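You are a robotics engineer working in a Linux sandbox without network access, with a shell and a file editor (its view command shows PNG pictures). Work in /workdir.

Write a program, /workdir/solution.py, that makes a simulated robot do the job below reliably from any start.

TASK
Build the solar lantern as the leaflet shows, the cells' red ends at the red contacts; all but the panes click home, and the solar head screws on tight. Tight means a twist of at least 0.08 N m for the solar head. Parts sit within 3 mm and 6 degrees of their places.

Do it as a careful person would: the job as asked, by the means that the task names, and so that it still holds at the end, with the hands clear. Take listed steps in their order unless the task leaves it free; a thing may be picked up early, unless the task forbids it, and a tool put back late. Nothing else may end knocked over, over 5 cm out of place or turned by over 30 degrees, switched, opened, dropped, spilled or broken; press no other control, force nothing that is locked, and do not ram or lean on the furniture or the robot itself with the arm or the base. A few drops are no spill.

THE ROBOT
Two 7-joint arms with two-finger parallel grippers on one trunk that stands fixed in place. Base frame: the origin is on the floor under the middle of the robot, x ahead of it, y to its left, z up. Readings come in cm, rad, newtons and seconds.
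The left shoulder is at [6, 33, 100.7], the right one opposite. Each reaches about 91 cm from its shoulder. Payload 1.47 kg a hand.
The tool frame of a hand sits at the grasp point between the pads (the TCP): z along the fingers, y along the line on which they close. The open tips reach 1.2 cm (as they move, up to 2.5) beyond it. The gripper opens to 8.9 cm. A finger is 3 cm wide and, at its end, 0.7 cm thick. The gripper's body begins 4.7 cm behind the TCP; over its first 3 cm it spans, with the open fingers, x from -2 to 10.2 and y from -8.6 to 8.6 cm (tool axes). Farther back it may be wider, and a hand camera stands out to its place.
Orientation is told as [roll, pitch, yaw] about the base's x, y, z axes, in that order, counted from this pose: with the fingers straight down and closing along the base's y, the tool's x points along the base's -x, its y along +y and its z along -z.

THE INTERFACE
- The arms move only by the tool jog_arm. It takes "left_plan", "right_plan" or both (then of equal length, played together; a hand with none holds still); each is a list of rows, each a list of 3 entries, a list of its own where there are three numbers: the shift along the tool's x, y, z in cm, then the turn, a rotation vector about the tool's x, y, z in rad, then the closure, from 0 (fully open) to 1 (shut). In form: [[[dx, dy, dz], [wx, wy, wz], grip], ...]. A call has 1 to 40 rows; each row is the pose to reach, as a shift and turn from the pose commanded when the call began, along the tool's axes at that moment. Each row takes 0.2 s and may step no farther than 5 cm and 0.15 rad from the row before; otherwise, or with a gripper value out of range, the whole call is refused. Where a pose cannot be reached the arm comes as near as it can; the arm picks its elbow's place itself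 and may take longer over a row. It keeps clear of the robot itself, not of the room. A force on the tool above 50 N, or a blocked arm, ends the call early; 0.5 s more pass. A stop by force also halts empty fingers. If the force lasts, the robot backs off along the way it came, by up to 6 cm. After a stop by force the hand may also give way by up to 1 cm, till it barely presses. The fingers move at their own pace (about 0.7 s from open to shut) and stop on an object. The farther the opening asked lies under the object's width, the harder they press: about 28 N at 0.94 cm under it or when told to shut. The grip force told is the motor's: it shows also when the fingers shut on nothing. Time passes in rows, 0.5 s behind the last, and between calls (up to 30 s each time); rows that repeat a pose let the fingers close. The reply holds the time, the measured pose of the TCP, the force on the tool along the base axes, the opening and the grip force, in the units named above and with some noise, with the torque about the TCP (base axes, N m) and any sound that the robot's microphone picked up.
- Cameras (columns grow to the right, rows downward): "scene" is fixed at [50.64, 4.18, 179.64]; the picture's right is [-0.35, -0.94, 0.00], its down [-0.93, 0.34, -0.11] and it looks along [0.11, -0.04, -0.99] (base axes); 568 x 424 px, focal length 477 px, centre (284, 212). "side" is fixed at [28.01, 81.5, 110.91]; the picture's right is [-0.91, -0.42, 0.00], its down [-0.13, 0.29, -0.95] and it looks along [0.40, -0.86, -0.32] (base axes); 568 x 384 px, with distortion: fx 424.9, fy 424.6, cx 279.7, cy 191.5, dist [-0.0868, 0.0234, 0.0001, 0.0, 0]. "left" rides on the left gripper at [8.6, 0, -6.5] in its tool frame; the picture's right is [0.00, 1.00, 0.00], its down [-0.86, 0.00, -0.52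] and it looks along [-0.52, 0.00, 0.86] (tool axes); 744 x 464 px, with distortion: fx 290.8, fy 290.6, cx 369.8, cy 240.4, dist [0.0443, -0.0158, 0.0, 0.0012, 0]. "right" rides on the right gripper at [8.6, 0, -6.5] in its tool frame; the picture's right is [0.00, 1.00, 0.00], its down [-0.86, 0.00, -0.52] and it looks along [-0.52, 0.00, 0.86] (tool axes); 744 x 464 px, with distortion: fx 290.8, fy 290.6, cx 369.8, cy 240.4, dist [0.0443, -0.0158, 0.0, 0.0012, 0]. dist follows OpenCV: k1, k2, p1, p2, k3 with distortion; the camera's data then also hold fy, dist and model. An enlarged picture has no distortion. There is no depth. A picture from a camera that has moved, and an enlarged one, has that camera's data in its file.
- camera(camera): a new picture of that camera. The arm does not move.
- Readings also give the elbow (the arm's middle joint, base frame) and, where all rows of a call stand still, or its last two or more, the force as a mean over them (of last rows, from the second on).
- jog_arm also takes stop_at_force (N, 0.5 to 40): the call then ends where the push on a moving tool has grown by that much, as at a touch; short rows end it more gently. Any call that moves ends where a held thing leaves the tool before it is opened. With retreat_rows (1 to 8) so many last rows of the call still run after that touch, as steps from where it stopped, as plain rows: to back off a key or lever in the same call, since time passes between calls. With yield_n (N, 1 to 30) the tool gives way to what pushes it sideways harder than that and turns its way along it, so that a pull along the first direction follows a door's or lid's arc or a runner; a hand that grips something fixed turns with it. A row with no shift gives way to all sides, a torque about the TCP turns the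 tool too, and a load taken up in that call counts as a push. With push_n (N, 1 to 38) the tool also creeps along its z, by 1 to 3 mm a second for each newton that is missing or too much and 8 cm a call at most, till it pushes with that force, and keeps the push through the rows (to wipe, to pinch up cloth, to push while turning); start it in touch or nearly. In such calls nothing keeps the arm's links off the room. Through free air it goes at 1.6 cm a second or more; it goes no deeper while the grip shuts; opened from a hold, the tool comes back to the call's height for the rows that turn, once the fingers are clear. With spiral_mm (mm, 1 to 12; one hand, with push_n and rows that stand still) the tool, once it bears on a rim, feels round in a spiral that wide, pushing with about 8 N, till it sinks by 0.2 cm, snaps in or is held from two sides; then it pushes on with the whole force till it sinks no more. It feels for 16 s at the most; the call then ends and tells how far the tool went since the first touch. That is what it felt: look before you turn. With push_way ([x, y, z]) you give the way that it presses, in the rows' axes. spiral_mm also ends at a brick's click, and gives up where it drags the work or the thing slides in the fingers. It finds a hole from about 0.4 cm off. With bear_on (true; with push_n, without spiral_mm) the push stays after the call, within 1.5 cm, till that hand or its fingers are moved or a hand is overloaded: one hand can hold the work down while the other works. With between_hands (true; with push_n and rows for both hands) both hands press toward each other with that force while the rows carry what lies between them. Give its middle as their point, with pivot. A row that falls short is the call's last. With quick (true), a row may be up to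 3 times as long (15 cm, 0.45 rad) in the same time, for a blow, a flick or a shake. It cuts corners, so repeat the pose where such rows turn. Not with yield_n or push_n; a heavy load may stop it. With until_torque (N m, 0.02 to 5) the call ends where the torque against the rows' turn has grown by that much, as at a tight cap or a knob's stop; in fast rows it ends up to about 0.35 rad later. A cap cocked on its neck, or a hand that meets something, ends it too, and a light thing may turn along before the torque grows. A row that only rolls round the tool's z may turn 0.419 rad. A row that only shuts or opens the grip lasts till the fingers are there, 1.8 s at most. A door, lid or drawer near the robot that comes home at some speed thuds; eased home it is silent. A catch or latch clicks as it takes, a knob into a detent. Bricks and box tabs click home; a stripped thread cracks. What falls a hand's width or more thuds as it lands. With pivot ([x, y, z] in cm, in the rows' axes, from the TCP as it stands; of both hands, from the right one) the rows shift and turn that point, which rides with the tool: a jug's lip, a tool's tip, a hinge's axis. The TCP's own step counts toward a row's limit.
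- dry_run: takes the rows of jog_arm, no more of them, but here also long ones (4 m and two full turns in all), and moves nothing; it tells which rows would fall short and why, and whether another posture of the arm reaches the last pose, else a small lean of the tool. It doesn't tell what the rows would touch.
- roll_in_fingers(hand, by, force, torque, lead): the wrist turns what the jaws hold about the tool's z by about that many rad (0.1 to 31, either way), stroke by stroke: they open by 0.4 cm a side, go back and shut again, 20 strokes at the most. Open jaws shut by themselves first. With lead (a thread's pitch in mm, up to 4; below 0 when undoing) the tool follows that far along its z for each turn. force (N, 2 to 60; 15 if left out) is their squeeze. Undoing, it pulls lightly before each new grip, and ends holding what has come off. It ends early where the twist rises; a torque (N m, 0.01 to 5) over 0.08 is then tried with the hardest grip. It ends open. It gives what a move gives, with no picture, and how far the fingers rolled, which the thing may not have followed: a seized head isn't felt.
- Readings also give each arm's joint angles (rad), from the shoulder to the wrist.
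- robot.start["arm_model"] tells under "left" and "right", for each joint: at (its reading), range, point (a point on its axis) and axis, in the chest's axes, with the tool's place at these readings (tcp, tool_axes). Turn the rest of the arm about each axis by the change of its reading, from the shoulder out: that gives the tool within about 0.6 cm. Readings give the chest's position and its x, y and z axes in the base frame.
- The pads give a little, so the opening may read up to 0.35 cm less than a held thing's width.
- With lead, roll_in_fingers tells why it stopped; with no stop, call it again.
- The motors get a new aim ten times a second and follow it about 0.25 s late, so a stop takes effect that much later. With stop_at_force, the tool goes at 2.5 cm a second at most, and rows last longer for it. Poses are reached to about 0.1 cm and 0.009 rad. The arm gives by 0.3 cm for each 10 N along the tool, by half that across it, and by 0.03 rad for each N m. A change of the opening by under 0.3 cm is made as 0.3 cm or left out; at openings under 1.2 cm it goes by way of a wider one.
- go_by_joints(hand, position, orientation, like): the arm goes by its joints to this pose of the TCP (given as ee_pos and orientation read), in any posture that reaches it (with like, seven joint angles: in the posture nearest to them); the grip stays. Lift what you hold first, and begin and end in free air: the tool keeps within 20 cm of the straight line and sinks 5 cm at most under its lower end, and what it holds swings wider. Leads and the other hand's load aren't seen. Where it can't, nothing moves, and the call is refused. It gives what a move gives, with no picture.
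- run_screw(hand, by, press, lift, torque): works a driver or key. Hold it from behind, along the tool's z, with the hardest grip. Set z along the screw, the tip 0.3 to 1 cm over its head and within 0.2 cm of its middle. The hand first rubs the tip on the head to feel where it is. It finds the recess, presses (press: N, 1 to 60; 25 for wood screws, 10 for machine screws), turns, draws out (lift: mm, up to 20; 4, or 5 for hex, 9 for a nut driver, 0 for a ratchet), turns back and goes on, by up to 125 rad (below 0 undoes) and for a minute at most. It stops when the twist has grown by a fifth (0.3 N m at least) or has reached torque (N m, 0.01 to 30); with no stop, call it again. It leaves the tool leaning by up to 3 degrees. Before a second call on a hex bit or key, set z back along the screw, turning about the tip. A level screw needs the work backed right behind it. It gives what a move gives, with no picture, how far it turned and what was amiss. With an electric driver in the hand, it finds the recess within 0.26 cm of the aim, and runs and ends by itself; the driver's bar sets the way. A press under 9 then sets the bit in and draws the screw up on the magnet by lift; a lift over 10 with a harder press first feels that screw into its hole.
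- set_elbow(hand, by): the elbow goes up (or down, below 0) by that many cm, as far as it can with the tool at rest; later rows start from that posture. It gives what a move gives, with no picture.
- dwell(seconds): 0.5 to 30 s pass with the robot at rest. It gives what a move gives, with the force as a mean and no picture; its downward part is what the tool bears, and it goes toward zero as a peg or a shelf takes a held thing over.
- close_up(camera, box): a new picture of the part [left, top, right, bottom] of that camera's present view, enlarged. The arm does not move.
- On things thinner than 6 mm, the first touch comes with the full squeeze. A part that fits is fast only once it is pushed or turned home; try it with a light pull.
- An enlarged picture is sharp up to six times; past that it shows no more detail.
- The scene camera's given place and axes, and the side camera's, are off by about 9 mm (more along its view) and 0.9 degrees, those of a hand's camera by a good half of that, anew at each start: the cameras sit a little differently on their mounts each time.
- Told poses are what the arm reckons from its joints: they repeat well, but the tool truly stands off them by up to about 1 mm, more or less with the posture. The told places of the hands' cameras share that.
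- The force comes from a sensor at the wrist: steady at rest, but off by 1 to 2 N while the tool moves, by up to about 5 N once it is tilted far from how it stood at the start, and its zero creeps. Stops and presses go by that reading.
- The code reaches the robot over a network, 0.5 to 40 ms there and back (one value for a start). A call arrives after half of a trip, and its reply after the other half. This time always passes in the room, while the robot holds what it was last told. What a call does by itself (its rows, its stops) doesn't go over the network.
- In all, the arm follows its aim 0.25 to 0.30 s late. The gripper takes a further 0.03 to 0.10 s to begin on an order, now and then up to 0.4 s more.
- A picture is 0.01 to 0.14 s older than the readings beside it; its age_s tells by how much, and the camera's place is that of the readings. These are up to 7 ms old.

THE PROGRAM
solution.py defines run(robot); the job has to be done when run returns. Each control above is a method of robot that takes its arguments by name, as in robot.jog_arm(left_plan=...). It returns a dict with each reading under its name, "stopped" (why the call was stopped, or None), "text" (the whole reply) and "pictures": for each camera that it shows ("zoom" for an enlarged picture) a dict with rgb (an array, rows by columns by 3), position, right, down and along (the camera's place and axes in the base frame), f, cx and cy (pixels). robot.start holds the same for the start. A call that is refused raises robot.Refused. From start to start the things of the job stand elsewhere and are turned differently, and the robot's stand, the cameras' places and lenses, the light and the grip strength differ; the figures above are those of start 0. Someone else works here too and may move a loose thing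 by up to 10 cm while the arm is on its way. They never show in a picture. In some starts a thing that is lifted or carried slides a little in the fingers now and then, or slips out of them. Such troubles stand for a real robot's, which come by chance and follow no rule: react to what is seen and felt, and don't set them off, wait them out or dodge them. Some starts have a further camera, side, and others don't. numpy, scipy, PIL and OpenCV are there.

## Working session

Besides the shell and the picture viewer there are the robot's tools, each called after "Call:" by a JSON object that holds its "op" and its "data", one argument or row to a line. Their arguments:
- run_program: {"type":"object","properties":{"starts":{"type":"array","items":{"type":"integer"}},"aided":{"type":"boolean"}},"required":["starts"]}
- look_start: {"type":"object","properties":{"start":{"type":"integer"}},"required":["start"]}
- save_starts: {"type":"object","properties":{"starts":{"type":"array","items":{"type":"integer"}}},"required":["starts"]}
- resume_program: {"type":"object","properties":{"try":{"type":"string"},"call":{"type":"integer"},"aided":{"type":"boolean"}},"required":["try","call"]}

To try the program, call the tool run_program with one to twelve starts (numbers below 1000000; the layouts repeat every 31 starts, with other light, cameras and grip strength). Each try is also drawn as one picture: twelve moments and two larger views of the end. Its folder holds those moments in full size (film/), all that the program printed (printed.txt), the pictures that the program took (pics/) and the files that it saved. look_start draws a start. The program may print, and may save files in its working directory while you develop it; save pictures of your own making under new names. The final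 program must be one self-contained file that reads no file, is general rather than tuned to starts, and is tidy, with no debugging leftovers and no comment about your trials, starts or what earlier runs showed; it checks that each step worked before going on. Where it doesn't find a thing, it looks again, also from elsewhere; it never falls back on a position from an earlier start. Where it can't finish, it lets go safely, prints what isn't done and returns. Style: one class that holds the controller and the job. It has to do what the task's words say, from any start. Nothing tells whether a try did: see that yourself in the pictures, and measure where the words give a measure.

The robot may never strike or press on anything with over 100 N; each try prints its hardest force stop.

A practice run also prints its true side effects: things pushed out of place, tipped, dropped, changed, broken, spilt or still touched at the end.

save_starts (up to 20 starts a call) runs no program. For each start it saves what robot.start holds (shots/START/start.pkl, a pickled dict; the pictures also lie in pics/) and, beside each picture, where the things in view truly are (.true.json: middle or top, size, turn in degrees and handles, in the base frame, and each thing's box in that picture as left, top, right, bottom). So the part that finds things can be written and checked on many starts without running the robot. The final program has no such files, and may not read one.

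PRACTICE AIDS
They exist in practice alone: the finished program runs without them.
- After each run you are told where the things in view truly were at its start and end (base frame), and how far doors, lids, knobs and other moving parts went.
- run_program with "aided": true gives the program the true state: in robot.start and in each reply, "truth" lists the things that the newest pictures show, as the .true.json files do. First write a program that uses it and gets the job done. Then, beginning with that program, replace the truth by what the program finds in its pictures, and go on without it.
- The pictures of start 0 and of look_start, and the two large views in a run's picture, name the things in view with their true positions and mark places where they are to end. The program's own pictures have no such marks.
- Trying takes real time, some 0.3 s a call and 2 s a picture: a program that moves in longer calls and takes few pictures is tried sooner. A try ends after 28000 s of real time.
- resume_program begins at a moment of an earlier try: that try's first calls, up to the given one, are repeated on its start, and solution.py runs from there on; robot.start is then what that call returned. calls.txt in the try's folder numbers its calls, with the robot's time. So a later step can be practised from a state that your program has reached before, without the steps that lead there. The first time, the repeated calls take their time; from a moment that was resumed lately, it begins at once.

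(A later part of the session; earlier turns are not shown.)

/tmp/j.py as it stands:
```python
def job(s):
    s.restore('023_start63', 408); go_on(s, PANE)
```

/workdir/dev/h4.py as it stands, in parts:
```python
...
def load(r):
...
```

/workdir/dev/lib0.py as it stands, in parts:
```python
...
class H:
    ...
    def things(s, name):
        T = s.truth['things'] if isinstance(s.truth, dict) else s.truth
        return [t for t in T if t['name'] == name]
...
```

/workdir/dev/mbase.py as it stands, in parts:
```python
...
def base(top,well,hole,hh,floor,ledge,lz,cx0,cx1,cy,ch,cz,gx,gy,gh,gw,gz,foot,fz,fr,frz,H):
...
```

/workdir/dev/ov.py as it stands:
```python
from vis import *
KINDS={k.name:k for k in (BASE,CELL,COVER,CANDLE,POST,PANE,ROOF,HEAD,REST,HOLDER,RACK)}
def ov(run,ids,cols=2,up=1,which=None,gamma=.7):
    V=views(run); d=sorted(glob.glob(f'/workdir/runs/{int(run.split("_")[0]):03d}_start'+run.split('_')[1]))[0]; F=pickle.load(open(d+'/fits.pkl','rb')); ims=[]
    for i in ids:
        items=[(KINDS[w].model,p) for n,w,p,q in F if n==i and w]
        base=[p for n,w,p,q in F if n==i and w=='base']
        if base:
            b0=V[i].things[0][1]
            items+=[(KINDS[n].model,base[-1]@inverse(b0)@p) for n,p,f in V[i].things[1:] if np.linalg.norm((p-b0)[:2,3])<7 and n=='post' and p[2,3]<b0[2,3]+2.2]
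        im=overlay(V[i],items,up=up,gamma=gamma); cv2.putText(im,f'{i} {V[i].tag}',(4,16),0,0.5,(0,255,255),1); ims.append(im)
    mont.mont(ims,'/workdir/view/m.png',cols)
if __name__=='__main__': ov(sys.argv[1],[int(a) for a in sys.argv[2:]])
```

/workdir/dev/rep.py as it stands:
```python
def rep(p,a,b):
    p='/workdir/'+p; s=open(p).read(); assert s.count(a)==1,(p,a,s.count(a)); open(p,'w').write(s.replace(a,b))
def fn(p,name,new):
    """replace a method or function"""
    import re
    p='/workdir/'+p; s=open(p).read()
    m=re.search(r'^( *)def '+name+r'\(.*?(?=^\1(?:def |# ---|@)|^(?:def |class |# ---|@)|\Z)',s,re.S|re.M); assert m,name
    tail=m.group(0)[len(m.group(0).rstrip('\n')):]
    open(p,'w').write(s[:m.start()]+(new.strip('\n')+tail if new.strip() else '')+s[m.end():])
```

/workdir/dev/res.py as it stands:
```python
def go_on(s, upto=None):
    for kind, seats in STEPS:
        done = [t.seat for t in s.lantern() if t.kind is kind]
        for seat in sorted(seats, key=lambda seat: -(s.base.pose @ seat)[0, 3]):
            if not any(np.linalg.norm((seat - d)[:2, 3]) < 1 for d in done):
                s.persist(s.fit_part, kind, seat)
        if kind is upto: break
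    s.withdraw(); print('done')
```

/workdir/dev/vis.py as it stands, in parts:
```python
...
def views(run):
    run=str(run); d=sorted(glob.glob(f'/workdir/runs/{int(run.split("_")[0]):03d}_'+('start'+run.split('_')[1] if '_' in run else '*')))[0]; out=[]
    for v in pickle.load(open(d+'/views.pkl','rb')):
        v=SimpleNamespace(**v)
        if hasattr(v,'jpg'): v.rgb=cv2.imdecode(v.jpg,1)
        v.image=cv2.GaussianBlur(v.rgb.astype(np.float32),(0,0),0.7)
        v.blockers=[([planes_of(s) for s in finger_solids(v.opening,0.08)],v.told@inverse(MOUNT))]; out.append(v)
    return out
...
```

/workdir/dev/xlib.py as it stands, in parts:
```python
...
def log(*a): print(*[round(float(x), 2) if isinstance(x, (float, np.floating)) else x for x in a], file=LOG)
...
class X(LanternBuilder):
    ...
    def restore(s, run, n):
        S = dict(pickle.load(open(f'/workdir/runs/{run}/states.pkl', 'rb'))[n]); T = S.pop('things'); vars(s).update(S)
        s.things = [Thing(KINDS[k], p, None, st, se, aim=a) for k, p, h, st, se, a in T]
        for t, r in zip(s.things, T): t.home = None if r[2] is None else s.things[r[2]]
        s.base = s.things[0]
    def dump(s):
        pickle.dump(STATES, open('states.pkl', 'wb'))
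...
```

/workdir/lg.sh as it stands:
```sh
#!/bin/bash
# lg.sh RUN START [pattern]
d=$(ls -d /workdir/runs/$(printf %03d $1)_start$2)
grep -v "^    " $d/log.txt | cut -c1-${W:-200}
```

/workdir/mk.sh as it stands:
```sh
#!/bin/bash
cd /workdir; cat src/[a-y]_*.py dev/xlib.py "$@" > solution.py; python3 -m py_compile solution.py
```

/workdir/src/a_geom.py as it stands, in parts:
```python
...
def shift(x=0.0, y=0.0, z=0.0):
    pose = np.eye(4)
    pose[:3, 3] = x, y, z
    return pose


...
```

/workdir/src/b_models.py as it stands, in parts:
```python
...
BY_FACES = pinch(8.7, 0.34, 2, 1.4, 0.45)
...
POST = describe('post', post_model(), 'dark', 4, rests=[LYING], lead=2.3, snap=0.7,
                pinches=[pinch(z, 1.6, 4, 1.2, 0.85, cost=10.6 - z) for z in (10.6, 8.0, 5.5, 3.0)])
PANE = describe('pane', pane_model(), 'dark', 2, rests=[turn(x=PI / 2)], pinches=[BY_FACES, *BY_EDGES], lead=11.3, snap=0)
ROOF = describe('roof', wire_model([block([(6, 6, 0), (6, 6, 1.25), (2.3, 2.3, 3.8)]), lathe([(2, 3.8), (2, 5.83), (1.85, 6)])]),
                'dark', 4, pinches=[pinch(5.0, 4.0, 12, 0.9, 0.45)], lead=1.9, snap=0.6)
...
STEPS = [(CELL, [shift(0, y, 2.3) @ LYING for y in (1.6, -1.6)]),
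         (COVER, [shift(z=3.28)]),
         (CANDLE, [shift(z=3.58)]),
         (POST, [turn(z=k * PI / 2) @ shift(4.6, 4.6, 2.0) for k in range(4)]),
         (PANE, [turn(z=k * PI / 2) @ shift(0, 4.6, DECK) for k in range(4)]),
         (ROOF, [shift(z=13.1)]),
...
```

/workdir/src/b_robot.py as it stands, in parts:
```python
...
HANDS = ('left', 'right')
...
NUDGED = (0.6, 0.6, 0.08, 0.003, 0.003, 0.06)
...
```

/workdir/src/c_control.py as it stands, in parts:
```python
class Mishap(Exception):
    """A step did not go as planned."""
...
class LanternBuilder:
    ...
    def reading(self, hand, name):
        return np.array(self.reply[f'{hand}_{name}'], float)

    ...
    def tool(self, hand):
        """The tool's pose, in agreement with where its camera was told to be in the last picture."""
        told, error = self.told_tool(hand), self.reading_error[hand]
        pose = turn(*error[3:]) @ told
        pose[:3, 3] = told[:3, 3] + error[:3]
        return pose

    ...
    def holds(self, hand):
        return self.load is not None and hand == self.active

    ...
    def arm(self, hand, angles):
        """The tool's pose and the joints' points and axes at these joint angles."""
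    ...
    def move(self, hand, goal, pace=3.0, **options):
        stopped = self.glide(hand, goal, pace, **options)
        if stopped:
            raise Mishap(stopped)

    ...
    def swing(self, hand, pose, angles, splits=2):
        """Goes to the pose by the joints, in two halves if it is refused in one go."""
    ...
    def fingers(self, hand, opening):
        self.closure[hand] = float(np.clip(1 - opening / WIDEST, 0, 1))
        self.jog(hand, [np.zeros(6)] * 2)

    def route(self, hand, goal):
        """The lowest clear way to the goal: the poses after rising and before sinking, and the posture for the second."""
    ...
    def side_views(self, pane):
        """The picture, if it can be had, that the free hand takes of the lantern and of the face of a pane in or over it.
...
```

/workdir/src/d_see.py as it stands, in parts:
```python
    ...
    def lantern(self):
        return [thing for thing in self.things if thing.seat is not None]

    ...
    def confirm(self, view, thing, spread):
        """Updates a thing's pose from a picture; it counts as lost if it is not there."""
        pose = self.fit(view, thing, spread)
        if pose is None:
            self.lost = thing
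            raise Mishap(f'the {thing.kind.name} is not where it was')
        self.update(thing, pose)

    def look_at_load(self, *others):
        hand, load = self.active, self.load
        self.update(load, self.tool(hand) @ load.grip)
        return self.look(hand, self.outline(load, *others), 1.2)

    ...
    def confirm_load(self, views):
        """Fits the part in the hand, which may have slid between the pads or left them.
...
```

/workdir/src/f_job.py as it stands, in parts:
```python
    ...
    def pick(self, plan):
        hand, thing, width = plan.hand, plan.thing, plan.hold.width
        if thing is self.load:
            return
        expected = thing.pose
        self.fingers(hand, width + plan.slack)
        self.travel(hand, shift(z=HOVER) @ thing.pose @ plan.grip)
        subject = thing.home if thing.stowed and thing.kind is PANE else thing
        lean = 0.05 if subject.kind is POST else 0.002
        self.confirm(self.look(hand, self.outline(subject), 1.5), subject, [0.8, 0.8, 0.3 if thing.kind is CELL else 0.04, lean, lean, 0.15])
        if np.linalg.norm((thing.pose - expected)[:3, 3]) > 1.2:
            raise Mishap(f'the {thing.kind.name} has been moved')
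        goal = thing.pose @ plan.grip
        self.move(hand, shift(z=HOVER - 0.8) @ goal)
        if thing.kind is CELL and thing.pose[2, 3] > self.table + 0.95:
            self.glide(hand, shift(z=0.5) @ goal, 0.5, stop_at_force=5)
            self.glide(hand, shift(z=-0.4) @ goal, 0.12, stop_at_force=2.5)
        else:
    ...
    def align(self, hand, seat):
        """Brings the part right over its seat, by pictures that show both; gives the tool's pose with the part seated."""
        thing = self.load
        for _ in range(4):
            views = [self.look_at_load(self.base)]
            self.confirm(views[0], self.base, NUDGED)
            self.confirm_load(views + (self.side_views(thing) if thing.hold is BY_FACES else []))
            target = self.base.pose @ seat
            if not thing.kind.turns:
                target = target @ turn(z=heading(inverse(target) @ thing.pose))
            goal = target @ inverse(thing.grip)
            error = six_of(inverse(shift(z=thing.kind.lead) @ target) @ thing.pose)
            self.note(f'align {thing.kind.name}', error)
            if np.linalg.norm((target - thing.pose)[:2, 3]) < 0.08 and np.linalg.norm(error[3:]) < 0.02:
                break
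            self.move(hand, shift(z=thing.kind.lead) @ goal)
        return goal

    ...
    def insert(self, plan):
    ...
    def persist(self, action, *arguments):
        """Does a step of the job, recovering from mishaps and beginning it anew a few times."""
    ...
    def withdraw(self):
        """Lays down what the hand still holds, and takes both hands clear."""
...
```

```bash
cd /workdir && cat > /tmp/e.py <<'E'
import sys,re; sys.path.insert(0,'dev')
from rep import *
rep('dev/xlib.py',"        s.base = s.things[0]\n","""        s.base = s.things[0]; s.n = n
        import json
        s.robot.start['pictures'] = {h: dict(json.load(open(f'/workdir/runs/{run}/pics/000_{h}.json')), rgb=np.zeros((464, 744, 3))) for h in HANDS}
""")
rep('src/f_job.py',"lean = 0.05 if","sway = 0.05 if"); rep('src/f_job.py',"lean, lean, 0.15]","sway, sway, 0.15]")
E
python3 /tmp/e.py; ./mk.sh dev/res.py /tmp/j.py; sed -i 's/ls -d/ls -d/' lg.sh
```

```text
(no output)
```

Call:
{"op": "resume_program", "data": {
  "try": "023_start63",
  "call": 408
}}

```text
start 63: the program ran to its end; ended at 866 s after 30 calls; force stops 0; side effects: none; picture: runs/025_start63/film.png
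truly, at the start (base frame, cm): lantern base middle [68.5, 2.8, 75.8], turned -153.0 degrees; lantern pane middle [63.6, -23.9, 79.6], turned -7.0 degrees; lantern pane middle [63.0, -28.2, 79.6], turned -7.0 degrees; lantern pane middle [62.5, -32.6, 79.6], turned -7.0 degrees; lantern pane middle [62.0, -37.0, 79.6], turned -7.0 degrees; rechargeable cell middle [56.2, 21.7, 75.2], turned -113.0 degrees; rechargeable cell middle [60.0, 20.0, 75.2], turned -113.0 degrees; battery cover middle [53.7, 5.0, 74.9], turned 92.0 degrees; electric candle middle [70.2, -15.8, 75.7], turned -18.0 degrees; corner post middle [50.5, -12.7, 80.6], turned -94.0 degrees; corner post middle [50.2, -17.5, 80.6], turned -94.0 degrees; corner post middle [49.9, -22.3, 80.6], turned -94.0 degrees; corner post middle [49.6, -27.1, 80.6], turned -94.0 degrees; lantern roof middle [73.0, 23.0, 77.0], turned 71.0 degrees; solar head middle [59.0, 37.3, 75.1], turned 74.0 degrees; post holder middle [50.0, -19.9, 75.1], turned -94.0 degrees
truly, at the end (base frame, cm): lantern base middle [55.5, 0.2, 75.8], turned -180.0 degrees; lantern pane middle [50.9, 0.1, 82.7], turned 90.0 degrees; lantern pane middle [60.1, 0.2, 82.7], turned 91.0 degrees; lantern pane middle [55.5, -4.4, 82.7], turned 1.0 degrees; lantern pane middle [55.4, 4.7, 82.7], turned 0.0 degrees; battery cover middle [55.5, 0.2, 78.2], turned 91.0 degrees; electric candle middle [55.5, 0.2, 81.1], turned 157.0 degrees; corner post middle [60.1, -4.4, 82.1], turned -180.0 degrees; corner post middle [60.1, 4.8, 82.1], turned -180.0 degrees; corner post middle [50.9, -4.5, 82.1], turned -180.0 degrees; corner post middle [50.9, 4.7, 82.1], turned -90.0 degrees; lantern roof middle [73.0, 23.0, 77.0], turned 71.0 degrees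; solar head middle [59.0, 37.3, 75.1], turned 74.0 degrees; post holder middle [50.0, -19.9, 75.1], turned -94.0 degrees; pane holder middle [62.8, -30.2, 75.2], turned -97.0 degrees; cell rest middle [58.2, 20.8, 74.4], turned -113.0 degrees
done
```

```bash
cd /workdir && cut -c1-190 runs/025_start63/log.txt | head -70
```

```text
STEP 408 fit_part pane
PICK pane right call 408 [62.27 -8.82 74.13] -> [50.98  0.01 77.56] cost 20.79
    409 795s jog_ r [55.66  4.69 91.55] F [-0.4  0.3 -0.3] w 8.89 j3 0.03  
    410 798s go_b l [ 41.95  36.01 104.99] F [-0.4  0.   0.8] w 2.75 j3 -0.01  
    411 801s go_b r [ 61.56 -18.04  90.16] F [-0.3  0.5 -0.5] w 8.89 j3 0.02  
    412 806s jog_ r [ 61.51 -17.81  79.33] F [-0.6  0.1  0.1] w 8.89 j3 0.03 {'stop_at_force': 8} 
      fit pane [0] [-0.02 -0.03  0.05  0.   -0.   -0.  ] 0.8
    414 808s jog_ r [ 61.56 -17.84  78.58] F [-0.3  0.4  0.2] w 8.89 j3 0.03  
    415 810s jog_ r [ 61.45 -17.84  75.41] F [-0.7  0.5  0.2] w 8.89 j3 0.03 {'stop_at_force': 5} 
    416 811s jog_ r [ 61.46 -17.83  75.47] F [-1.5  0.2  2.6] w 8.25 j3 0.03  
    417 812s jog_ r [ 61.41 -17.84  79.39] F [-0.8  0.3 -0.3] w 8.25 j3 0.04  
    418 816s jog_ r [ 61.41 -17.87  92.98] F [-0.5  0.1 -0.5] w 8.25 j3 0.06  
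    419 819s go_b r [ 49.61   0.02 102.23] F [-0.5  0.7  0.1] w 8.25 j3 0.21  
    420 821s jog_ r [49.6   0.02 97.95] F [-0.7  0.4  0.2] w 8.25 j3 0.22 {'stop_at_force': 8} 
      fit base [1] [-0.1   0.12  0.09  0.    0.    0.02] 0.61
      fit pane [1] [ 0.07 -0.02  0.04 -0.    0.    0.  ] 0.93
      fit pane [1] [ 0.07 -0.02  0.04 -0.    0.    0.  ] 0.93
  align pane [ 0.1   0.04 -0.13  0.   -0.   -0.02]
    422 823s jog_ r [49.63 -0.05 98.1 ] F [-0.2  0.2  0.5] w 8.25 j3 0.21  
      fit base [2] [ 0.11 -0.05  0.01  0.   -0.   -0.01] 0.73
      fit pane [2] [-0. -0.  0. -0.  0.  0.] 0.93
      fit pane [2] [-0. -0.  0. -0.  0.  0.] 0.93
  align pane [-0.08 -0.11 -0.02 -0.   -0.    0.01]
    424 826s jog_ r [49.55  0.07 98.15] F [-0.3  0.5  0.4] w 8.25 j3 0.21  
      fit base [3] [-0.14  0.11  0.08 -0.    0.    0.04] 0.72
      fit pane [3] [ 0.  0.  0. -0.  0. -0.] 0.93
      fit pane [3] [ 0.  0.  0. -0.  0. -0.] 0.93
  align pane [ 0.3   0.13 -0.03  0.    0.   -0.03]
    426 828s jog_ r [49.66 -0.3  98.15] F [-0.8  0.4  0.2] w 8.25 j3 0.21  
      fit base [4] [ 0.18 -0.13 -0.02  0.   -0.   -0.03] 0.75
      fit pane [4] [ 0. -0.  0. -0. -0.  0.] 0.93
      fit pane [4] [ 0. -0.  0. -0. -0.  0.] 0.93
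  align pane [-0.31 -0.13 -0.04 -0.    0.    0.03]
    428 830s jog_ r [49.54  0.05 98.16] F [-0.4  0.3  0.6] w 8.25 j3 0.22  
    429 836s jog_ r [49.56  0.06 90.8 ] F [-0.6  0.4  0.2] w 8.25 j3 0.21 {'stop_at_force': 4} 
  touch pane [0.03 0.01 3.91]
    430 837s jog_ r [49.56  0.06 90.8 ] F [-0.8  0.2  0.5] w 8.84 j3 0.21  
    431 839s jog_ r [ 49.51  -0.02 103.45] F [-0.8  0.4  0.5] w 8.84 j3 0.22  
      fit base [5] [ 0.  0.  0.  0.  0. -0.] 0.0
    433 843s go_b l [39.42 15.49 96.86] F [-0.1  0.   1. ] w 2.75 j3 0.03  
      fit base [6] [-0.03 -0.21 -0.04  0.    0.01 -0.  ] 0.79
      fit pane [6] [-0. -0. -0. -0.  0.  0.] 0.88
  placed pane [-0. -0. -0. -0.  0.  0.]
    435 850s go_b l [ 41.98  36.01 105.03] F [ 0.  -0.1  0.7] w 2.75 j3 -0.01  
    436 856s jog_ r [ 58.62   6.97 132.05] F [-0.8  0.4  0.8] w 8.84 j3 0.18  
    437 858s go_b r [ 49.02 -31.84 122.73] F [-0.8  0.7  0.3] w 8.84 j3 -0.19  
    438 866s jog_ r [ 41.99 -31.96 104.9 ] F [-0.7  0.4  0.1] w 8.84 j3 -0.15 {'stop_at_force': 8} 
```

```bash
cd /workdir && python3 dev/ov.py 25_63 0 1 3 6
```

```text
(no output)
```

View /workdir/view/m.png

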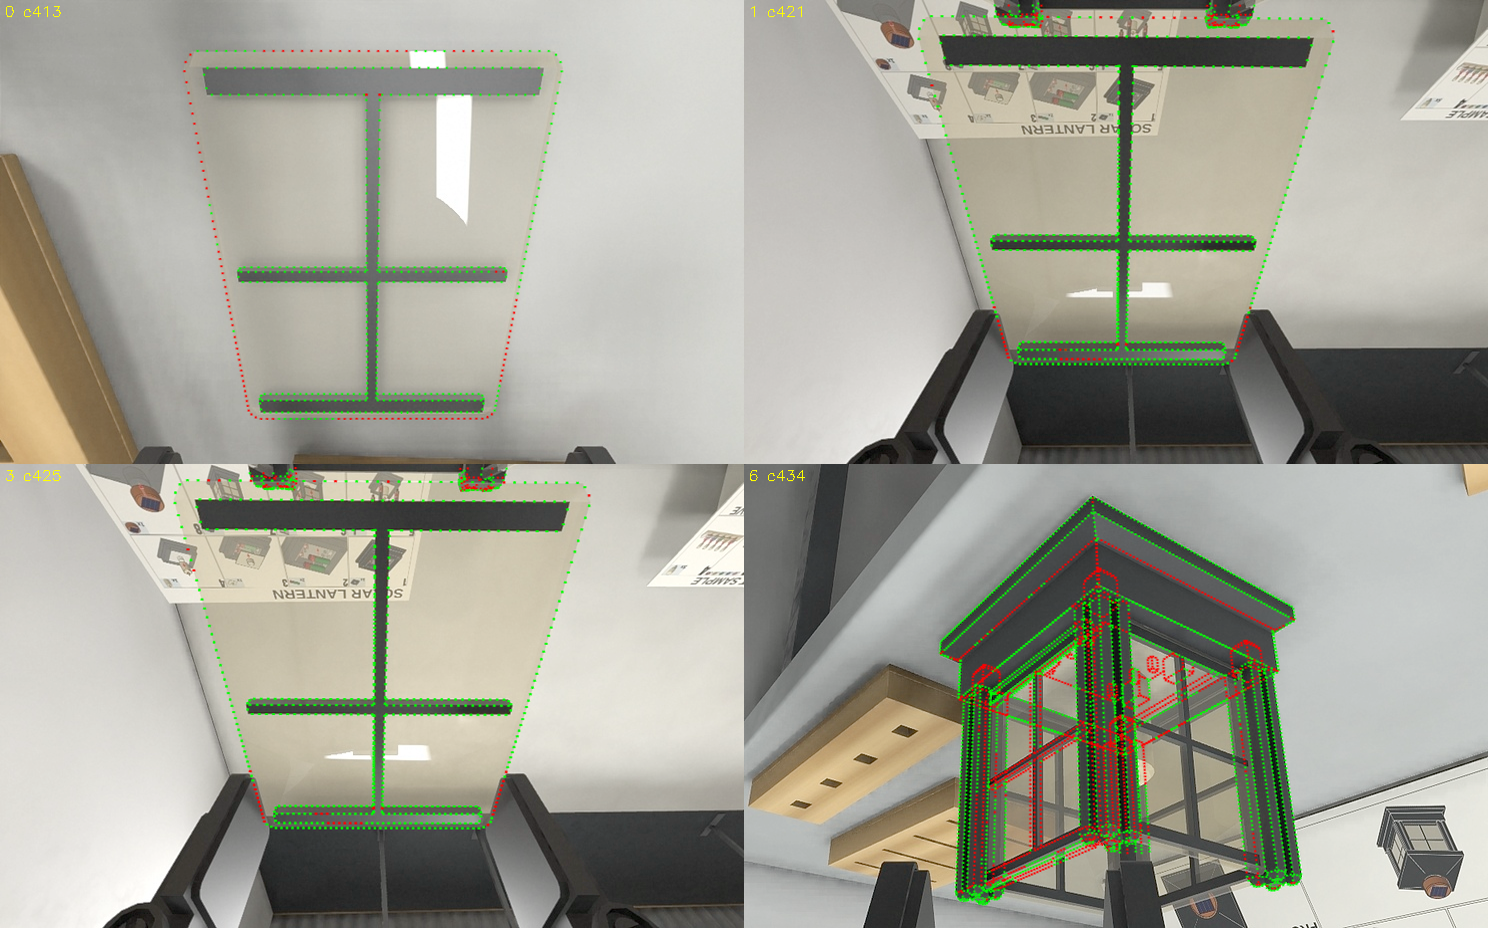

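```bash
cd /workdir && cat > /tmp/e.py <<'E'
import sys,re; sys.path.insert(0,'dev')
from rep import *
rep('src/f_job.py',"""            views = [self.look_at_load(self.base)]
            self.confirm(views[0], self.base, NUDGED)
            self.confirm_load(views + (self.side_views(thing) if thing.hold is BY_FACES else []))
""","""            views = [self.look_at_load(self.base)]
            if not thing.hold.drop:
                self.confirm(views[0], self.base, NUDGED)
            self.confirm_load(views + (self.side_views(thing) if thing.kind is PANE else []))
""")
E
python3 /tmp/e.py
cat > dev/inject.py <<'E'
_convey = X.convey
def convey(s, hand, goal):
    key = s.load and (s.load.kind.name, sum(t.kind is s.load.kind for t in s.lantern()))
    if s.holds(hand) and key in s.drops:
        s.drops.remove(key); u = s.rng.uniform(); up, over, angles = s.route(hand, goal)
        if u > 0.1: s.move(hand, shift(*(up - s.tool(hand))[:3, 3] * min(1, (u - .1) / .2)) @ s.tool(hand))
        if u > 0.3:
            q = s.reading(hand, 'joint angles'); q = q + (angles - q) * (u - .3) / .7; s.swing(hand, s.arm(hand, q)[0], q)
        s.fingers(hand, s.load.hold.width + 1); s.fingers(hand, 0)
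        log('  MISHAP INJECT', key, round(u, 2), s.tool(hand)[:3, 3], 'call', s.n)
        raise Mishap('dropped')
    return _convey(s, hand, goal)
X.convey = convey
def job(s):
    s.rng = np.random.default_rng(int(abs(s.robot.start['left_ee_pos'][0]) * 1000) + SEED)
    s.drops = [(k, int(s.rng.integers(n))) for k, n in DROPS]
    s.persist(s.survey); s.persist(s.prepare_site)
    for kind, seats in STEPS:
        for seat in sorted(seats, key=lambda seat: -(s.base.pose @ seat)[0, 3]):
            try: s.persist(s.fit_part, kind, seat)
            except Mishap as m:
                print('FAILED', kind.name, m); s.lost = None
                if s.load: s.withdraw()
                if kind in (POST, ROOF): return
                break
    s.withdraw()
E
echo "SEED=0; DROPS=[('cell',2),('battery cover',1),('candle',1),('post',4),('pane',4),('roof',1),('solar head',1)]" > /tmp/j.py; ./mk.sh dev/inject.py /tmp/j.py
```

```text
(no output)
```

Call:
{"op": "run_program", "data": {
  "starts": [11,12,6,22,25,27,18,4],
  "aided": true
}}

```text
start 11: the simulator could not run this start; take another

start 12: the simulator could not run this start; take another

start 6: the program ran to its end; ended at 461 s after 179 calls; force stops 0; side effects: none; picture: runs/026_start6/film.png
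truly, at the start (base frame, cm): lantern base middle [65.2, -7.7, 75.8], turned -4.0 degrees; lantern pane middle [66.2, -22.9, 79.6], turned 11.0 degrees; lantern pane middle [67.1, -27.2, 79.6], turned 11.0 degrees; lantern pane middle [67.9, -31.5, 79.6], turned 11.0 degrees; lantern pane middle [68.8, -35.8, 79.6], turned 11.0 degrees; rechargeable cell middle [50.3, 18.8, 75.2], turned -85.0 degrees; rechargeable cell middle [54.5, 19.1, 75.2], turned -85.0 degrees; battery cover middle [47.0, 5.0, 74.9], turned -77.0 degrees; electric candle middle [65.7, 14.2, 75.7], turned -95.0 degrees; corner post middle [46.3, -19.5, 80.6], turned -74.0 degrees; corner post middle [47.6, -24.1, 80.6], turned -74.0 degrees; corner post middle [49.0, -28.7, 80.6], turned -74.0 degrees; corner post middle [50.3, -33.4, 80.6], turned -74.0 degrees; lantern roof middle [68.2, 29.9, 77.0], turned 73.0 degrees; solar head middle [49.2, 31.8, 75.1], turned 111.0 degrees; post holder middle [48.3, -26.4, 75.1], turned -74.0 degrees
truly, at the end (base frame, cm): lantern base middle [58.0, -6.0, 75.8], turned 1.0 degrees; lantern pane middle [66.2, -22.9, 79.6], turned 11.0 degrees; lantern pane middle [67.1, -27.2, 79.6], turned 11.0 degrees; lantern pane middle [67.9, -31.5, 79.6], turned 11.0 degrees; lantern pane middle [68.8, -35.8, 79.6], turned 11.0 degrees; rechargeable cell middle [58.0, -4.4, 76.3], turned 1.0 degrees; rechargeable cell middle [58.0, -7.6, 76.3], turned 1.0 degrees; battery cover middle [56.7, -4.7, 78.5], turned -75.0 degrees; electric candle middle [65.7, 14.2, 75.7], turned -95.0 degrees; corner post middle [46.3, -19.5, 80.6], turned -74.0 degrees; corner post middle [47.6, -24.1, 80.6], turned -74.0 degrees; corner post middle [49.0, -28.7, 80.6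], turned -74.0 degrees; corner post middle [50.3, -33.4, 80.6], turned -74.0 degrees; lantern roof middle [68.2, 29.9, 77.0], turned 73.0 degrees; solar head middle [49.2, 31.8, 75.1], turned 111.0 degrees; cell rest middle [52.4, 19.0, 74.4], turned -85.0 degrees
FAILED battery cover the battery cover is not to be seen
FAILED candle there is no clear way for the arm
FAILED post there is no clear way for the arm

start 22: the simulator could not run this start; take another

start 25: the program ran to its end; ended at 1975 s after 874 calls; force stops 0; side effects: none; picture: runs/026_start25/film.png
truly, at the start (base frame, cm): lantern base middle [65.9, -2.7, 75.8], turned 155.0 degrees; lantern pane middle [72.5, -16.7, 79.6], turned -15.0 degrees; lantern pane middle [71.4, -20.9, 79.6], turned -15.0 degrees; lantern pane middle [70.2, -25.2, 79.6], turned -15.0 degrees; lantern pane middle [69.1, -29.4, 79.6], turned -15.0 degrees; rechargeable cell middle [59.7, 13.8, 75.2], turned -58.0 degrees; rechargeable cell middle [63.2, 16.0, 75.2], turned -58.0 degrees; battery cover middle [63.2, 30.4, 74.9], turned 159.0 degrees; electric candle middle [80.0, 8.5, 75.7], turned 122.0 degrees; corner post middle [54.5, -22.8, 80.6], turned -81.0 degrees; corner post middle [55.2, -27.6, 80.6], turned -81.0 degrees; corner post middle [55.9, -32.3, 80.6], turned -81.0 degrees; corner post middle [56.7, -37.1, 80.6], turned -81.0 degrees; lantern roof middle [79.7, 23.4, 77.0], turned 94.0 degrees; solar head middle [71.7, 11.5, 75.1], turned -180.0 degrees; cell rest middle [61.4, 14.9, 74.4], turned -58.0 degrees
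truly, at the end (base frame, cm): lantern base middle [59.5, -5.5, 75.8], turned -179.0 degrees; lantern pane middle [64.1, -5.5, 82.7], turned 91.0 degrees; lantern pane middle [59.5, -10.1, 82.7], turned 1.0 degrees; lantern pane middle [59.4, -0.9, 82.7], turned 1.0 degrees; lantern pane middle [63.3, -17.1, 75.6], turned -2.0 degrees; rechargeable cell middle [59.5, -3.9, 76.3], turned -179.0 degrees; rechargeable cell middle [59.5, -7.2, 76.3], turned -179.0 degrees; battery cover middle [64.6, 20.8, 75.5], turned 134.0 degrees; electric candle middle [59.6, 26.3, 75.7], turned -134.0 degrees; corner post middle [64.1, -10.1, 82.1], turned -89.0 degrees; corner post middle [64.0, -0.9, 82.1], turned -89.0 degrees; corner post middle [54.9, -10.2, 82.1], turned -89.0 degrees; corner post middle [54.8, -1.0, 82.1], turned -89.0 degrees; lantern roof middle [71.4, 14.5, 78.2], turned 96.0 degrees; solar head middle [71.7, 11.5, 75.1], turned -180.0 degrees; cell rest middle [62.0, 14.4, 74.4], turned -60.0 degrees
FAILED battery cover the battery cover is not between the pads
FAILED candle the candle does not go in
FAILED pane the pane lies so that it cannot be taken to its place
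FAILED roof the roof is not where it was

start 27: the simulator could not run this start; take another

start 18: the program ran to its end; ended at 1679 s after 670 calls; force stops 0; side effects: ln roof is still touched; picture: runs/026_start18/film.png
truly, at the start (base frame, cm): lantern base middle [75.6, -1.6, 75.8], turned -131.0 degrees; lantern pane middle [67.6, -18.5, 79.6], turned 8.0 degrees; lantern pane middle [68.2, -22.9, 79.6], turned 8.0 degrees; lantern pane middle [68.8, -27.2, 79.6], turned 8.0 degrees; lantern pane middle [69.4, -31.6, 79.6], turned 8.0 degrees; rechargeable cell middle [61.5, 17.8, 75.2], turned -69.0 degrees; rechargeable cell middle [65.4, 19.3, 75.2], turned -69.0 degrees; battery cover middle [56.7, -5.0, 74.9], turned -65.0 degrees; electric candle middle [69.3, -42.0, 75.7], turned -69.0 degrees; corner post middle [55.0, -22.5, 80.6], turned -84.0 degrees; corner post middle [55.5, -27.2, 80.6], turned -84.0 degrees; corner post middle [56.0, -32.0, 80.6], turned -84.0 degrees; corner post middle [56.6, -36.8, 80.6], turned -84.0 degrees; lantern roof middle [79.2, 17.0, 77.0], turned -159.0 degrees; solar head middle [58.4, 30.0, 75.1], turned 158.0 degrees; post holder middle [55.8, -29.6, 75.1], turned -84.0 degrees
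truly, at the end (base frame, cm): lantern base middle [59.0, -5.6, 75.8], turned -180.0 degrees; lantern pane middle [63.6, -5.6, 82.7], turned 90.0 degrees; lantern pane middle [59.1, -10.2, 82.7], turned 0.0 degrees; lantern pane middle [58.9, -1.0, 82.7], turned 0.0 degrees; lantern pane middle [54.3, -5.5, 82.7], turned 90.0 degrees; rechargeable cell middle [61.6, 17.8, 75.2], turned -70.0 degrees; rechargeable cell middle [59.0, -4.0, 76.3], turned 180.0 degrees; battery cover middle [59.0, -5.6, 78.2], turned -90.0 degrees; electric candle middle [69.3, -42.0, 75.7], turned -69.0 degrees; corner post middle [63.6, -10.1, 82.1], turned -90.0 degrees; corner post middle [63.6, -0.9, 82.1], turned -90.0 degrees; corner post middle [54.4, -10.2, 82.1], turned -90.0 degrees; corner post middle [54.4, -1.0, 82.1], turned -90.0 degrees; lantern roof middle [81.1, 13.0, 77.4], turned 16.0 degrees; solar head middle [58.4, 30.0, 75.1], turned 158.0 degrees; cell rest middle [63.6, 18.5, 74.4], turned -69.0 degrees
FAILED cell the fingers met something over the cell
FAILED candle the candle lies so that it cannot be taken to its place
FAILED roof the roof is not where it was

start 4: the program ran to its end; ended at 2153 s after 1013 calls; force stops 0; side effects: none; picture: runs/026_start4/film.png
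truly, at the start (base frame, cm): lantern base middle [65.9, 5.1, 75.8], turned -136.0 degrees; lantern pane middle [64.5, -15.8, 79.6], turned -1.0 degrees; lantern pane middle [64.4, -20.2, 79.6], turned -1.0 degrees; lantern pane middle [64.3, -24.6, 79.6], turned -1.0 degrees; lantern pane middle [64.2, -29.0, 79.6], turned -1.0 degrees; rechargeable cell middle [44.9, 12.6, 75.2], turned -88.0 degrees; rechargeable cell middle [49.1, 12.7, 75.2], turned -88.0 degrees; battery cover middle [46.4, -5.9, 74.9], turned -20.0 degrees; electric candle middle [47.2, 24.1, 75.7], turned -116.0 degrees; corner post middle [53.9, -26.5, 80.6], turned -98.0 degrees; corner post middle [53.3, -31.3, 80.6], turned -98.0 degrees; corner post middle [52.6, -36.1, 80.6], turned -98.0 degrees; corner post middle [52.0, -40.8, 80.6], turned -98.0 degrees; lantern roof middle [61.6, 22.9, 77.0], turned 95.0 degrees; solar head middle [49.2, 35.8, 75.1], turned -165.0 degrees; post holder middle [52.9, -33.7, 75.1], turned -98.0 degrees
truly, at the end (base frame, cm): lantern base middle [56.4, 3.6, 75.8], turned 178.0 degrees; lantern pane middle [64.5, -15.8, 79.6], turned -1.0 degrees; lantern pane middle [64.4, -20.2, 79.6], turned -1.0 degrees; lantern pane middle [64.3, -24.6, 79.6], turned -1.0 degrees; lantern pane middle [64.2, -29.0, 79.6], turned -1.0 degrees; rechargeable cell middle [56.6, 38.2, 74.7], turned 179.0 degrees; rechargeable cell middle [56.5, 5.9, 76.7], turned 159.0 degrees; battery cover middle [48.0, -12.8, 74.9], turned -91.0 degrees; electric candle middle [47.7, 24.0, 75.7], turned -135.0 degrees; corner post middle [61.2, 8.0, 82.1], turned 178.0 degrees; corner post middle [60.8, -1.2, 82.1], turned -92.0 degrees; corner post middle [52.0, 8.4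, 82.1], turned -91.0 degrees; corner post middle [54.3, -35.0, 82.2], turned -106.0 degrees; lantern roof middle [61.6, 22.8, 77.0], turned 95.0 degrees; solar head middle [49.2, 36.4, 75.1], turned -159.0 degrees; pane holder middle [64.4, -22.2, 75.2], turned -91.0 degrees
FAILED cell the cell lies so that it cannot be taken to its place
FAILED battery cover the battery cover does not go in
FAILED candle the candle does not go in
FAILED post the post lies so that it cannot be taken to its place
```

```bash
cd /workdir; ls runs/026_start11 runs/026_start12 | head -20; for s in 6 25 18 4; do echo == $s; awk '/^PICK/{p=$2" "$3} /MISHAP|seek f/{print "  ["p"]" substr($0,1,90)}' runs/026_start$s/log.txt | sed 's/MISHAP [0-9.]* //' | uniq -c | head -45; done
```

```text
runs/026_start11:
pics
printed.txt
solution.py
world.pkl

runs/026_start12:
pics
printed.txt
solution.py
world.pkl
== 6
      1   [base right]  stopped in row 4 (right hand): the held thing left the tool; the commanded 
      1   [base right]  seek found [65.06 -7.72 74.18  0.   -0.   -0.06]
      1   [cell left]  MISHAP INJECT ('cell', 1) 0.03 [50.3  18.59 81.29] call 98
      1   [cell left]  dropped
      1   [cell left]  seek found [50.19 18.78 74.98  1.13  1.26 -1.12]
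      1   [battery cover]  MISHAP INJECT ('battery cover', 0) 0.88 [56.66 -4.34 85.08] call 136
      1   [battery cover]  dropped
      5   [battery cover]  the battery cover is not to be seen
      6   [candle right]  there is no clear way for the arm
      6   [post right]  there is no clear way for the arm
== 25
      1   [cell left]  MISHAP INJECT ('cell', 1) 0.78 [59.76  1.74 84.25] call 94
      1   [cell left]  dropped
      1   [cell left]  seek found [60.63  8.5  75.11 -0.42  1.53  0.42]
      1   [battery cover]  MISHAP INJECT ('battery cover', 0) 0.5 [64.51 20.58 84.85] call 131
      1   [battery cover]  dropped
      1   [battery cover]  seek found [58.75 -5.14 77.34  0.   -0.02 -1.54]
      1   [battery cover]  the battery cover is not between the pads
      1   [battery cover]  seek found [58.75 -4.97 77.44  0.02  0.03 -1.56]
      1   [battery cover]  the battery cover is not between the pads
      1   [battery cover]  seek found [58.97 -5.06 77.25 -0.02 -0.02 -1.55]
      1   [battery cover]  the battery cover is not where it was
      1   [battery cover]  seek found [58.99 -4.78 77.96  0.03 -0.04 -1.55]
      1   [battery cover]  the battery cover is not where it was
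      1   [battery cover]  seek found [58.76 -4.96 77.47  0.03  0.02 -1.56]
      1   [battery cover]  the battery cover is not between the pads
      1   [candle left]  MISHAP INJECT ('candle', 0) 0.27 [78.5   8.85 89.2 ] call 197
      1   [candle left]  dropped
      1   [candle left]  seek found [85.48  5.89 75.86 -1.48  1.01  1.48]
      5   [candle left]  the candle does not go in
      1   [post right]  MISHAP INJECT ('post', 2) 0.24 [ 55.98 -32.21  92.57] call 620
      1   [post right]  dropped
      1   [post right]  seek found [ 55.93 -32.17  74.76  -0.     0.    -1.45]
      1   [pane right]  MISHAP INJECT ('pane', 3) 0.84 [ 59.36  -9.98 101.71] call 752
      1   [pane right]  dropped
      1   [pane right]  seek found [ 63.07 -12.43  74.33   1.57  -0.06  -0.06]
      5   [pane right]  the pane lies so that it cannot be taken to its place
      1   [roof left]  MISHAP INJECT ('roof', 0) 0.51 [71.41 14.31 98.48] call 829
      1   [roof left]  dropped
      1   [roof left]  seek found [71.16 14.66 74.16 -0.    0.    0.11]
      1   [roof left]  the roof is not where it was
      1   [roof left]  seek found [58.92 -4.43 87.85 -0.11 -0.08  0.02]
      1   [roof right]  the roof is not where it was
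      1   [roof right]  seek found [72.36 14.93 74.16  0.   -0.    0.08]
      1   [roof left]  the roof is not where it was
      1   [roof left]  seek found [71.14 14.62 74.16 -0.    0.    0.1 ]
      1   [roof left]  the roof is not where it was
      1   [roof left]  seek found [58.86 -4.4  87.84 -0.08 -0.05  0.02]
      1   [roof right]  the roof is not where it was
== 18
      1   [battery cover]  MISHAP INJECT ('battery cover', 0) 0.51 [62.9   7.41 84.56] call 49
      1   [battery cover]  dropped
      1   [battery cover]  seek found [62.84  7.42 74.04 -0.   -0.    0.55]
      1   [cell left]  MISHAP INJECT ('cell', 1) 0.11 [61.55 18.01 81.39] call 106
      1   [cell left]  dropped
      1   [cell left]  seek found [59.05 -7.72 76.94  2.28  0.08 -2.09]
      1   [cell right]  the cell is not where it was
      1   [cell right]  seek found [58.46 -6.71 77.49  2.37  0.11 -1.96]
      1   [cell right]  the cell is not where it was
      1   [cell right]  seek found [57.92 -7.88 77.54  2.38  0.06 -1.97]
      1   [cell right]  the cell is not where it was
      1   [cell right]  seek found [59.31 -6.97 77.27 -2.08  0.02  2.33]
      1   [cell right]  the cell is not between the pads
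      1   [cell right]  seek found [58.98 -4.49 77.16  2.07  0.05 -2.32]
      1   [cell right]  the fingers met something over the cell
      6   [battery cover]  the candle lies so that it cannot be taken to its place
      1   [post right]  MISHAP INJECT ('post', 3) 0.08 [ 56.73 -36.61  90.63] call 298
      1   [post right]  dropped
      1   [post right]  seek found [ 56.66 -36.67  74.64  -0.01  -0.    -1.47]
      1   [pane right]  MISHAP INJECT ('pane', 2) 0.11 [ 68.93 -26.84  88.74] call 387
      1   [pane right]  dropped
      1   [pane right]  seek found [ 68.87 -26.99  74.52  -0.01  -0.01   0.14]
      1   [roof left]  MISHAP INJECT ('roof', 0) 0.71 [66.37  3.47 98.35] call 458
      1   [roof left]  dropped
      1   [roof left]  seek found [80.77 15.17 74.03 -0.    0.    0.28]
      1   [roof left]  the roof is not where it was
      1   [roof left]  seek found [80.47 15.27 74.03 -0.   -0.    0.28]
      1   [roof left]  the roof is not where it was
      1   [roof left]  seek found [59.02 -5.24 87.69  0.05 -0.02  0.04]
      1   [roof right]  the roof is not where it was
      1   [roof right]  the roof is not to be seen
      1   [roof right]  seek found [81.8  13.26 74.03 -0.   -0.    0.41]
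      1   [roof left]  the roof is not where it was
== 4
      1   [battery cover]  MISHAP INJECT ('battery cover', 0) 0.82 [ 48.46 -12.68  84.63] call 48
      1   [battery cover]  dropped
      1   [battery cover]  seek found [ 48.29 -12.58  73.98  -0.    -0.    -0.66]
      1   [cell left]  MISHAP INJECT ('cell', 0) 0.86 [54.99  3.85 84.35] call 85
      1   [cell left]  dropped
      1   [cell left]  seek found [56.17  1.55 77.16  2.09  0.03 -2.34]
      1   [cell left]  the cell does not go in
      4   [cell left]  the cell lies so that it cannot be taken to its place
      6   [battery cover]  the battery cover does not go in
      1   [candle left]  MISHAP INJECT ('candle', 0) 0.21 [47.17 23.87 83.19] call 624
      1   [candle left]  dropped
      1   [candle left]  seek found [58.8  33.22 75.64  1.74  0.76 -1.74]
      5   [candle left]  the candle does not go in
      1   [post right]  MISHAP INJECT ('post', 3) 0.42 [ 54.09 -34.8   93.59] call 955
      1   [post right]  dropped
      1   [post right]  seek found [ 52.49 -36.16  74.55  -0.01   0.01   1.5 ]
      1   [post right]  the post is not where it was
      1   [post right]  seek found [ 38.8  -28.66  74.74  -1.22   1.2    1.22]
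      1   [post right]  the post is not where it was
      1   [post right]  seek found [ 55.2  -30.01  74.74   1.3    1.15  -1.3 ]
      3   [post right]  the post lies so that it cannot be taken to its place
```

```bash
cd /workdir && for f in $(grep -l "left the tool" runs/0*/log.txt); do echo "== $f"; awk '/^PICK|^ *pick|^PICK/{p=$2" "$3; n++} /left the tool/ && !/MISHAP/{print n, p; print a; print b; print substr($0,1,110)} /^    [0-9]/{a=b; b=substr($0,1,110)}' $f; done; ls runs | grep -c start; grep -c "INJECT" runs/026*/log.txt; cat runs/026_start11/printed.txt | head; ls runs/026_start11/pics | wc -l; free -m; du -sh runs
```

```text
== runs/018_start37/log.txt
3 cell left
    79 144s jog_ l [50.32 18.73 81.67] F [ 0.  -0.5  0. ] w 1.37 j3 0.0  
    80 145s jog_ l [50.32 18.74 84.59] F [ 0.1 -0.4 -0.1] w 1.37 j3 0.01  
    81 147s go_b l [57.78  3.63 85.41] F [ 0.7 -0.1  0. ] w 0.0 j3 -0.01  ['stopped (left hand): the held thin
== runs/019_start34/log.txt
4 cell right
    94 169s go_b r [55.95 -9.38 84.27] F [-0.2  0.  -0.6] w 1.39 j3 0.0  
    95 171s jog_ r [55.96 -9.31 81.22] F [ 0.1  0.1 -0.2] w 1.25 j3 0.0 {'stop_at_force': 8} 
    97 172s jog_ r [55.93 -9.28 81.26] F [0.1 0.1 0. ] w 0.0 j3 0.0  ['stopped in row 1 (right hand): the held
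== runs/019_start37/log.txt
2 cell left
    55 111s jog_ l [54.51 18.95 77.65] F [-0.2  0.   0.4] w 2.77 j3 0.03 {'stop_at_force': 5} 
    56 113s jog_ l [54.51 18.93 77.66] F [-0.2 -0.4  0.8] w 1.37 j3 0.03  
    57 114s jog_ l [54.54 18.96 81.68] F [ 0.3 -0.3  0.1] w 0.0 j3 0.04  ['stopped in row 4 (left hand): the h
== runs/020_start34/log.txt
5 battery cover
    111 202s jog_ r [54.38  4.48 77.03] F [0.  0.  0.4] w 2.2 j3 0.01  
    112 204s jog_ r [54.39  4.48 81.09] F [-0.5 -0.6 -0.9] w 1.48 j3 0.02  
    113 204s jog_ r [54.38  4.46 81.06] F [-0.2 -0.2 -0.5] w 0.0 j3 0.02  ['stopped in row 1 (right hand): the
== runs/022_start57/log.txt
14 pane right
    294 536s jog_ r [ 60.5  -34.95  84.21] F [ 0.1 -0.3  0.3] w 1.68 j3 -0.0 {'stop_at_force': 5} 
    295 538s jog_ r [ 60.5  -34.96  84.2 ] F [-0.1 -0.6  0.3] w 0.29 j3 -0.0  
    296 539s jog_ r [ 60.53 -34.92  88.25] F [0.3 0.  0. ] w 0.0 j3 -0.0  ['stopped in row 4 (right hand): the
== runs/023_start63/log.txt
12 pane right
    260 459s jog_ r [ 63.73 -23.7   88.13] F [-0.3  0.3 -0.1] w 0.29 j3 -0.0  
    261 462s jog_ r [ 63.83 -23.68 101.2 ] F [-0.5  0.1 -0.2] w 0.29 j3 -0.0  
    262 464s go_b r [ 62.88  -8.9  101.36] F [-0.9  5.1  0.1] w 0.0 j3 0.02  ['heard: thud', 'stopped (right h
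== runs/023_start64/log.txt
2 base right
    56 141s jog_ r [64.65 -9.82 82.35] F [-0.6  0.  -3.2] w 1.8 j3 0.03  
    57 143s jog_ r [64.64 -9.83 85.84] F [-0.2 -0.3 -4. ] w 1.8 j3 0.03  
    58 146s go_b r [58.98 -2.2  86.1 ] F [-0.3 -0.2 -0.3] w 0.0 j3 0.01  ['stopped (right hand): the held thin
== runs/026_start6/log.txt
1 base right
    40 118s jog_ r [ 64.99 -12.42  78.65] F [-0.1  0.2  0.3] w 3.16 j3 0.03 {'stop_at_force': 5} 
    41 119s jog_ r [ 64.98 -12.44  78.65] F [-1.4  0.2  0.4] w 1.79 j3 0.03  
    42 121s jog_ r [ 65.04 -12.43  82.68] F [-0.1  0.1  0.1] w 0.0 j3 0.03  ['stopped in row 4 (right hand): t
77
runs/026_start18/log.txt:5
runs/026_start25/log.txt:6
runs/026_start4/log.txt:4
runs/026_start6/log.txt:2
FAILED cell the cell does not go in
158
               total        used        free      shared  buff/cache   available
Mem:            3984         362        3513          13         342        3621
Swap:              0           0           0
2.6G	runs
```

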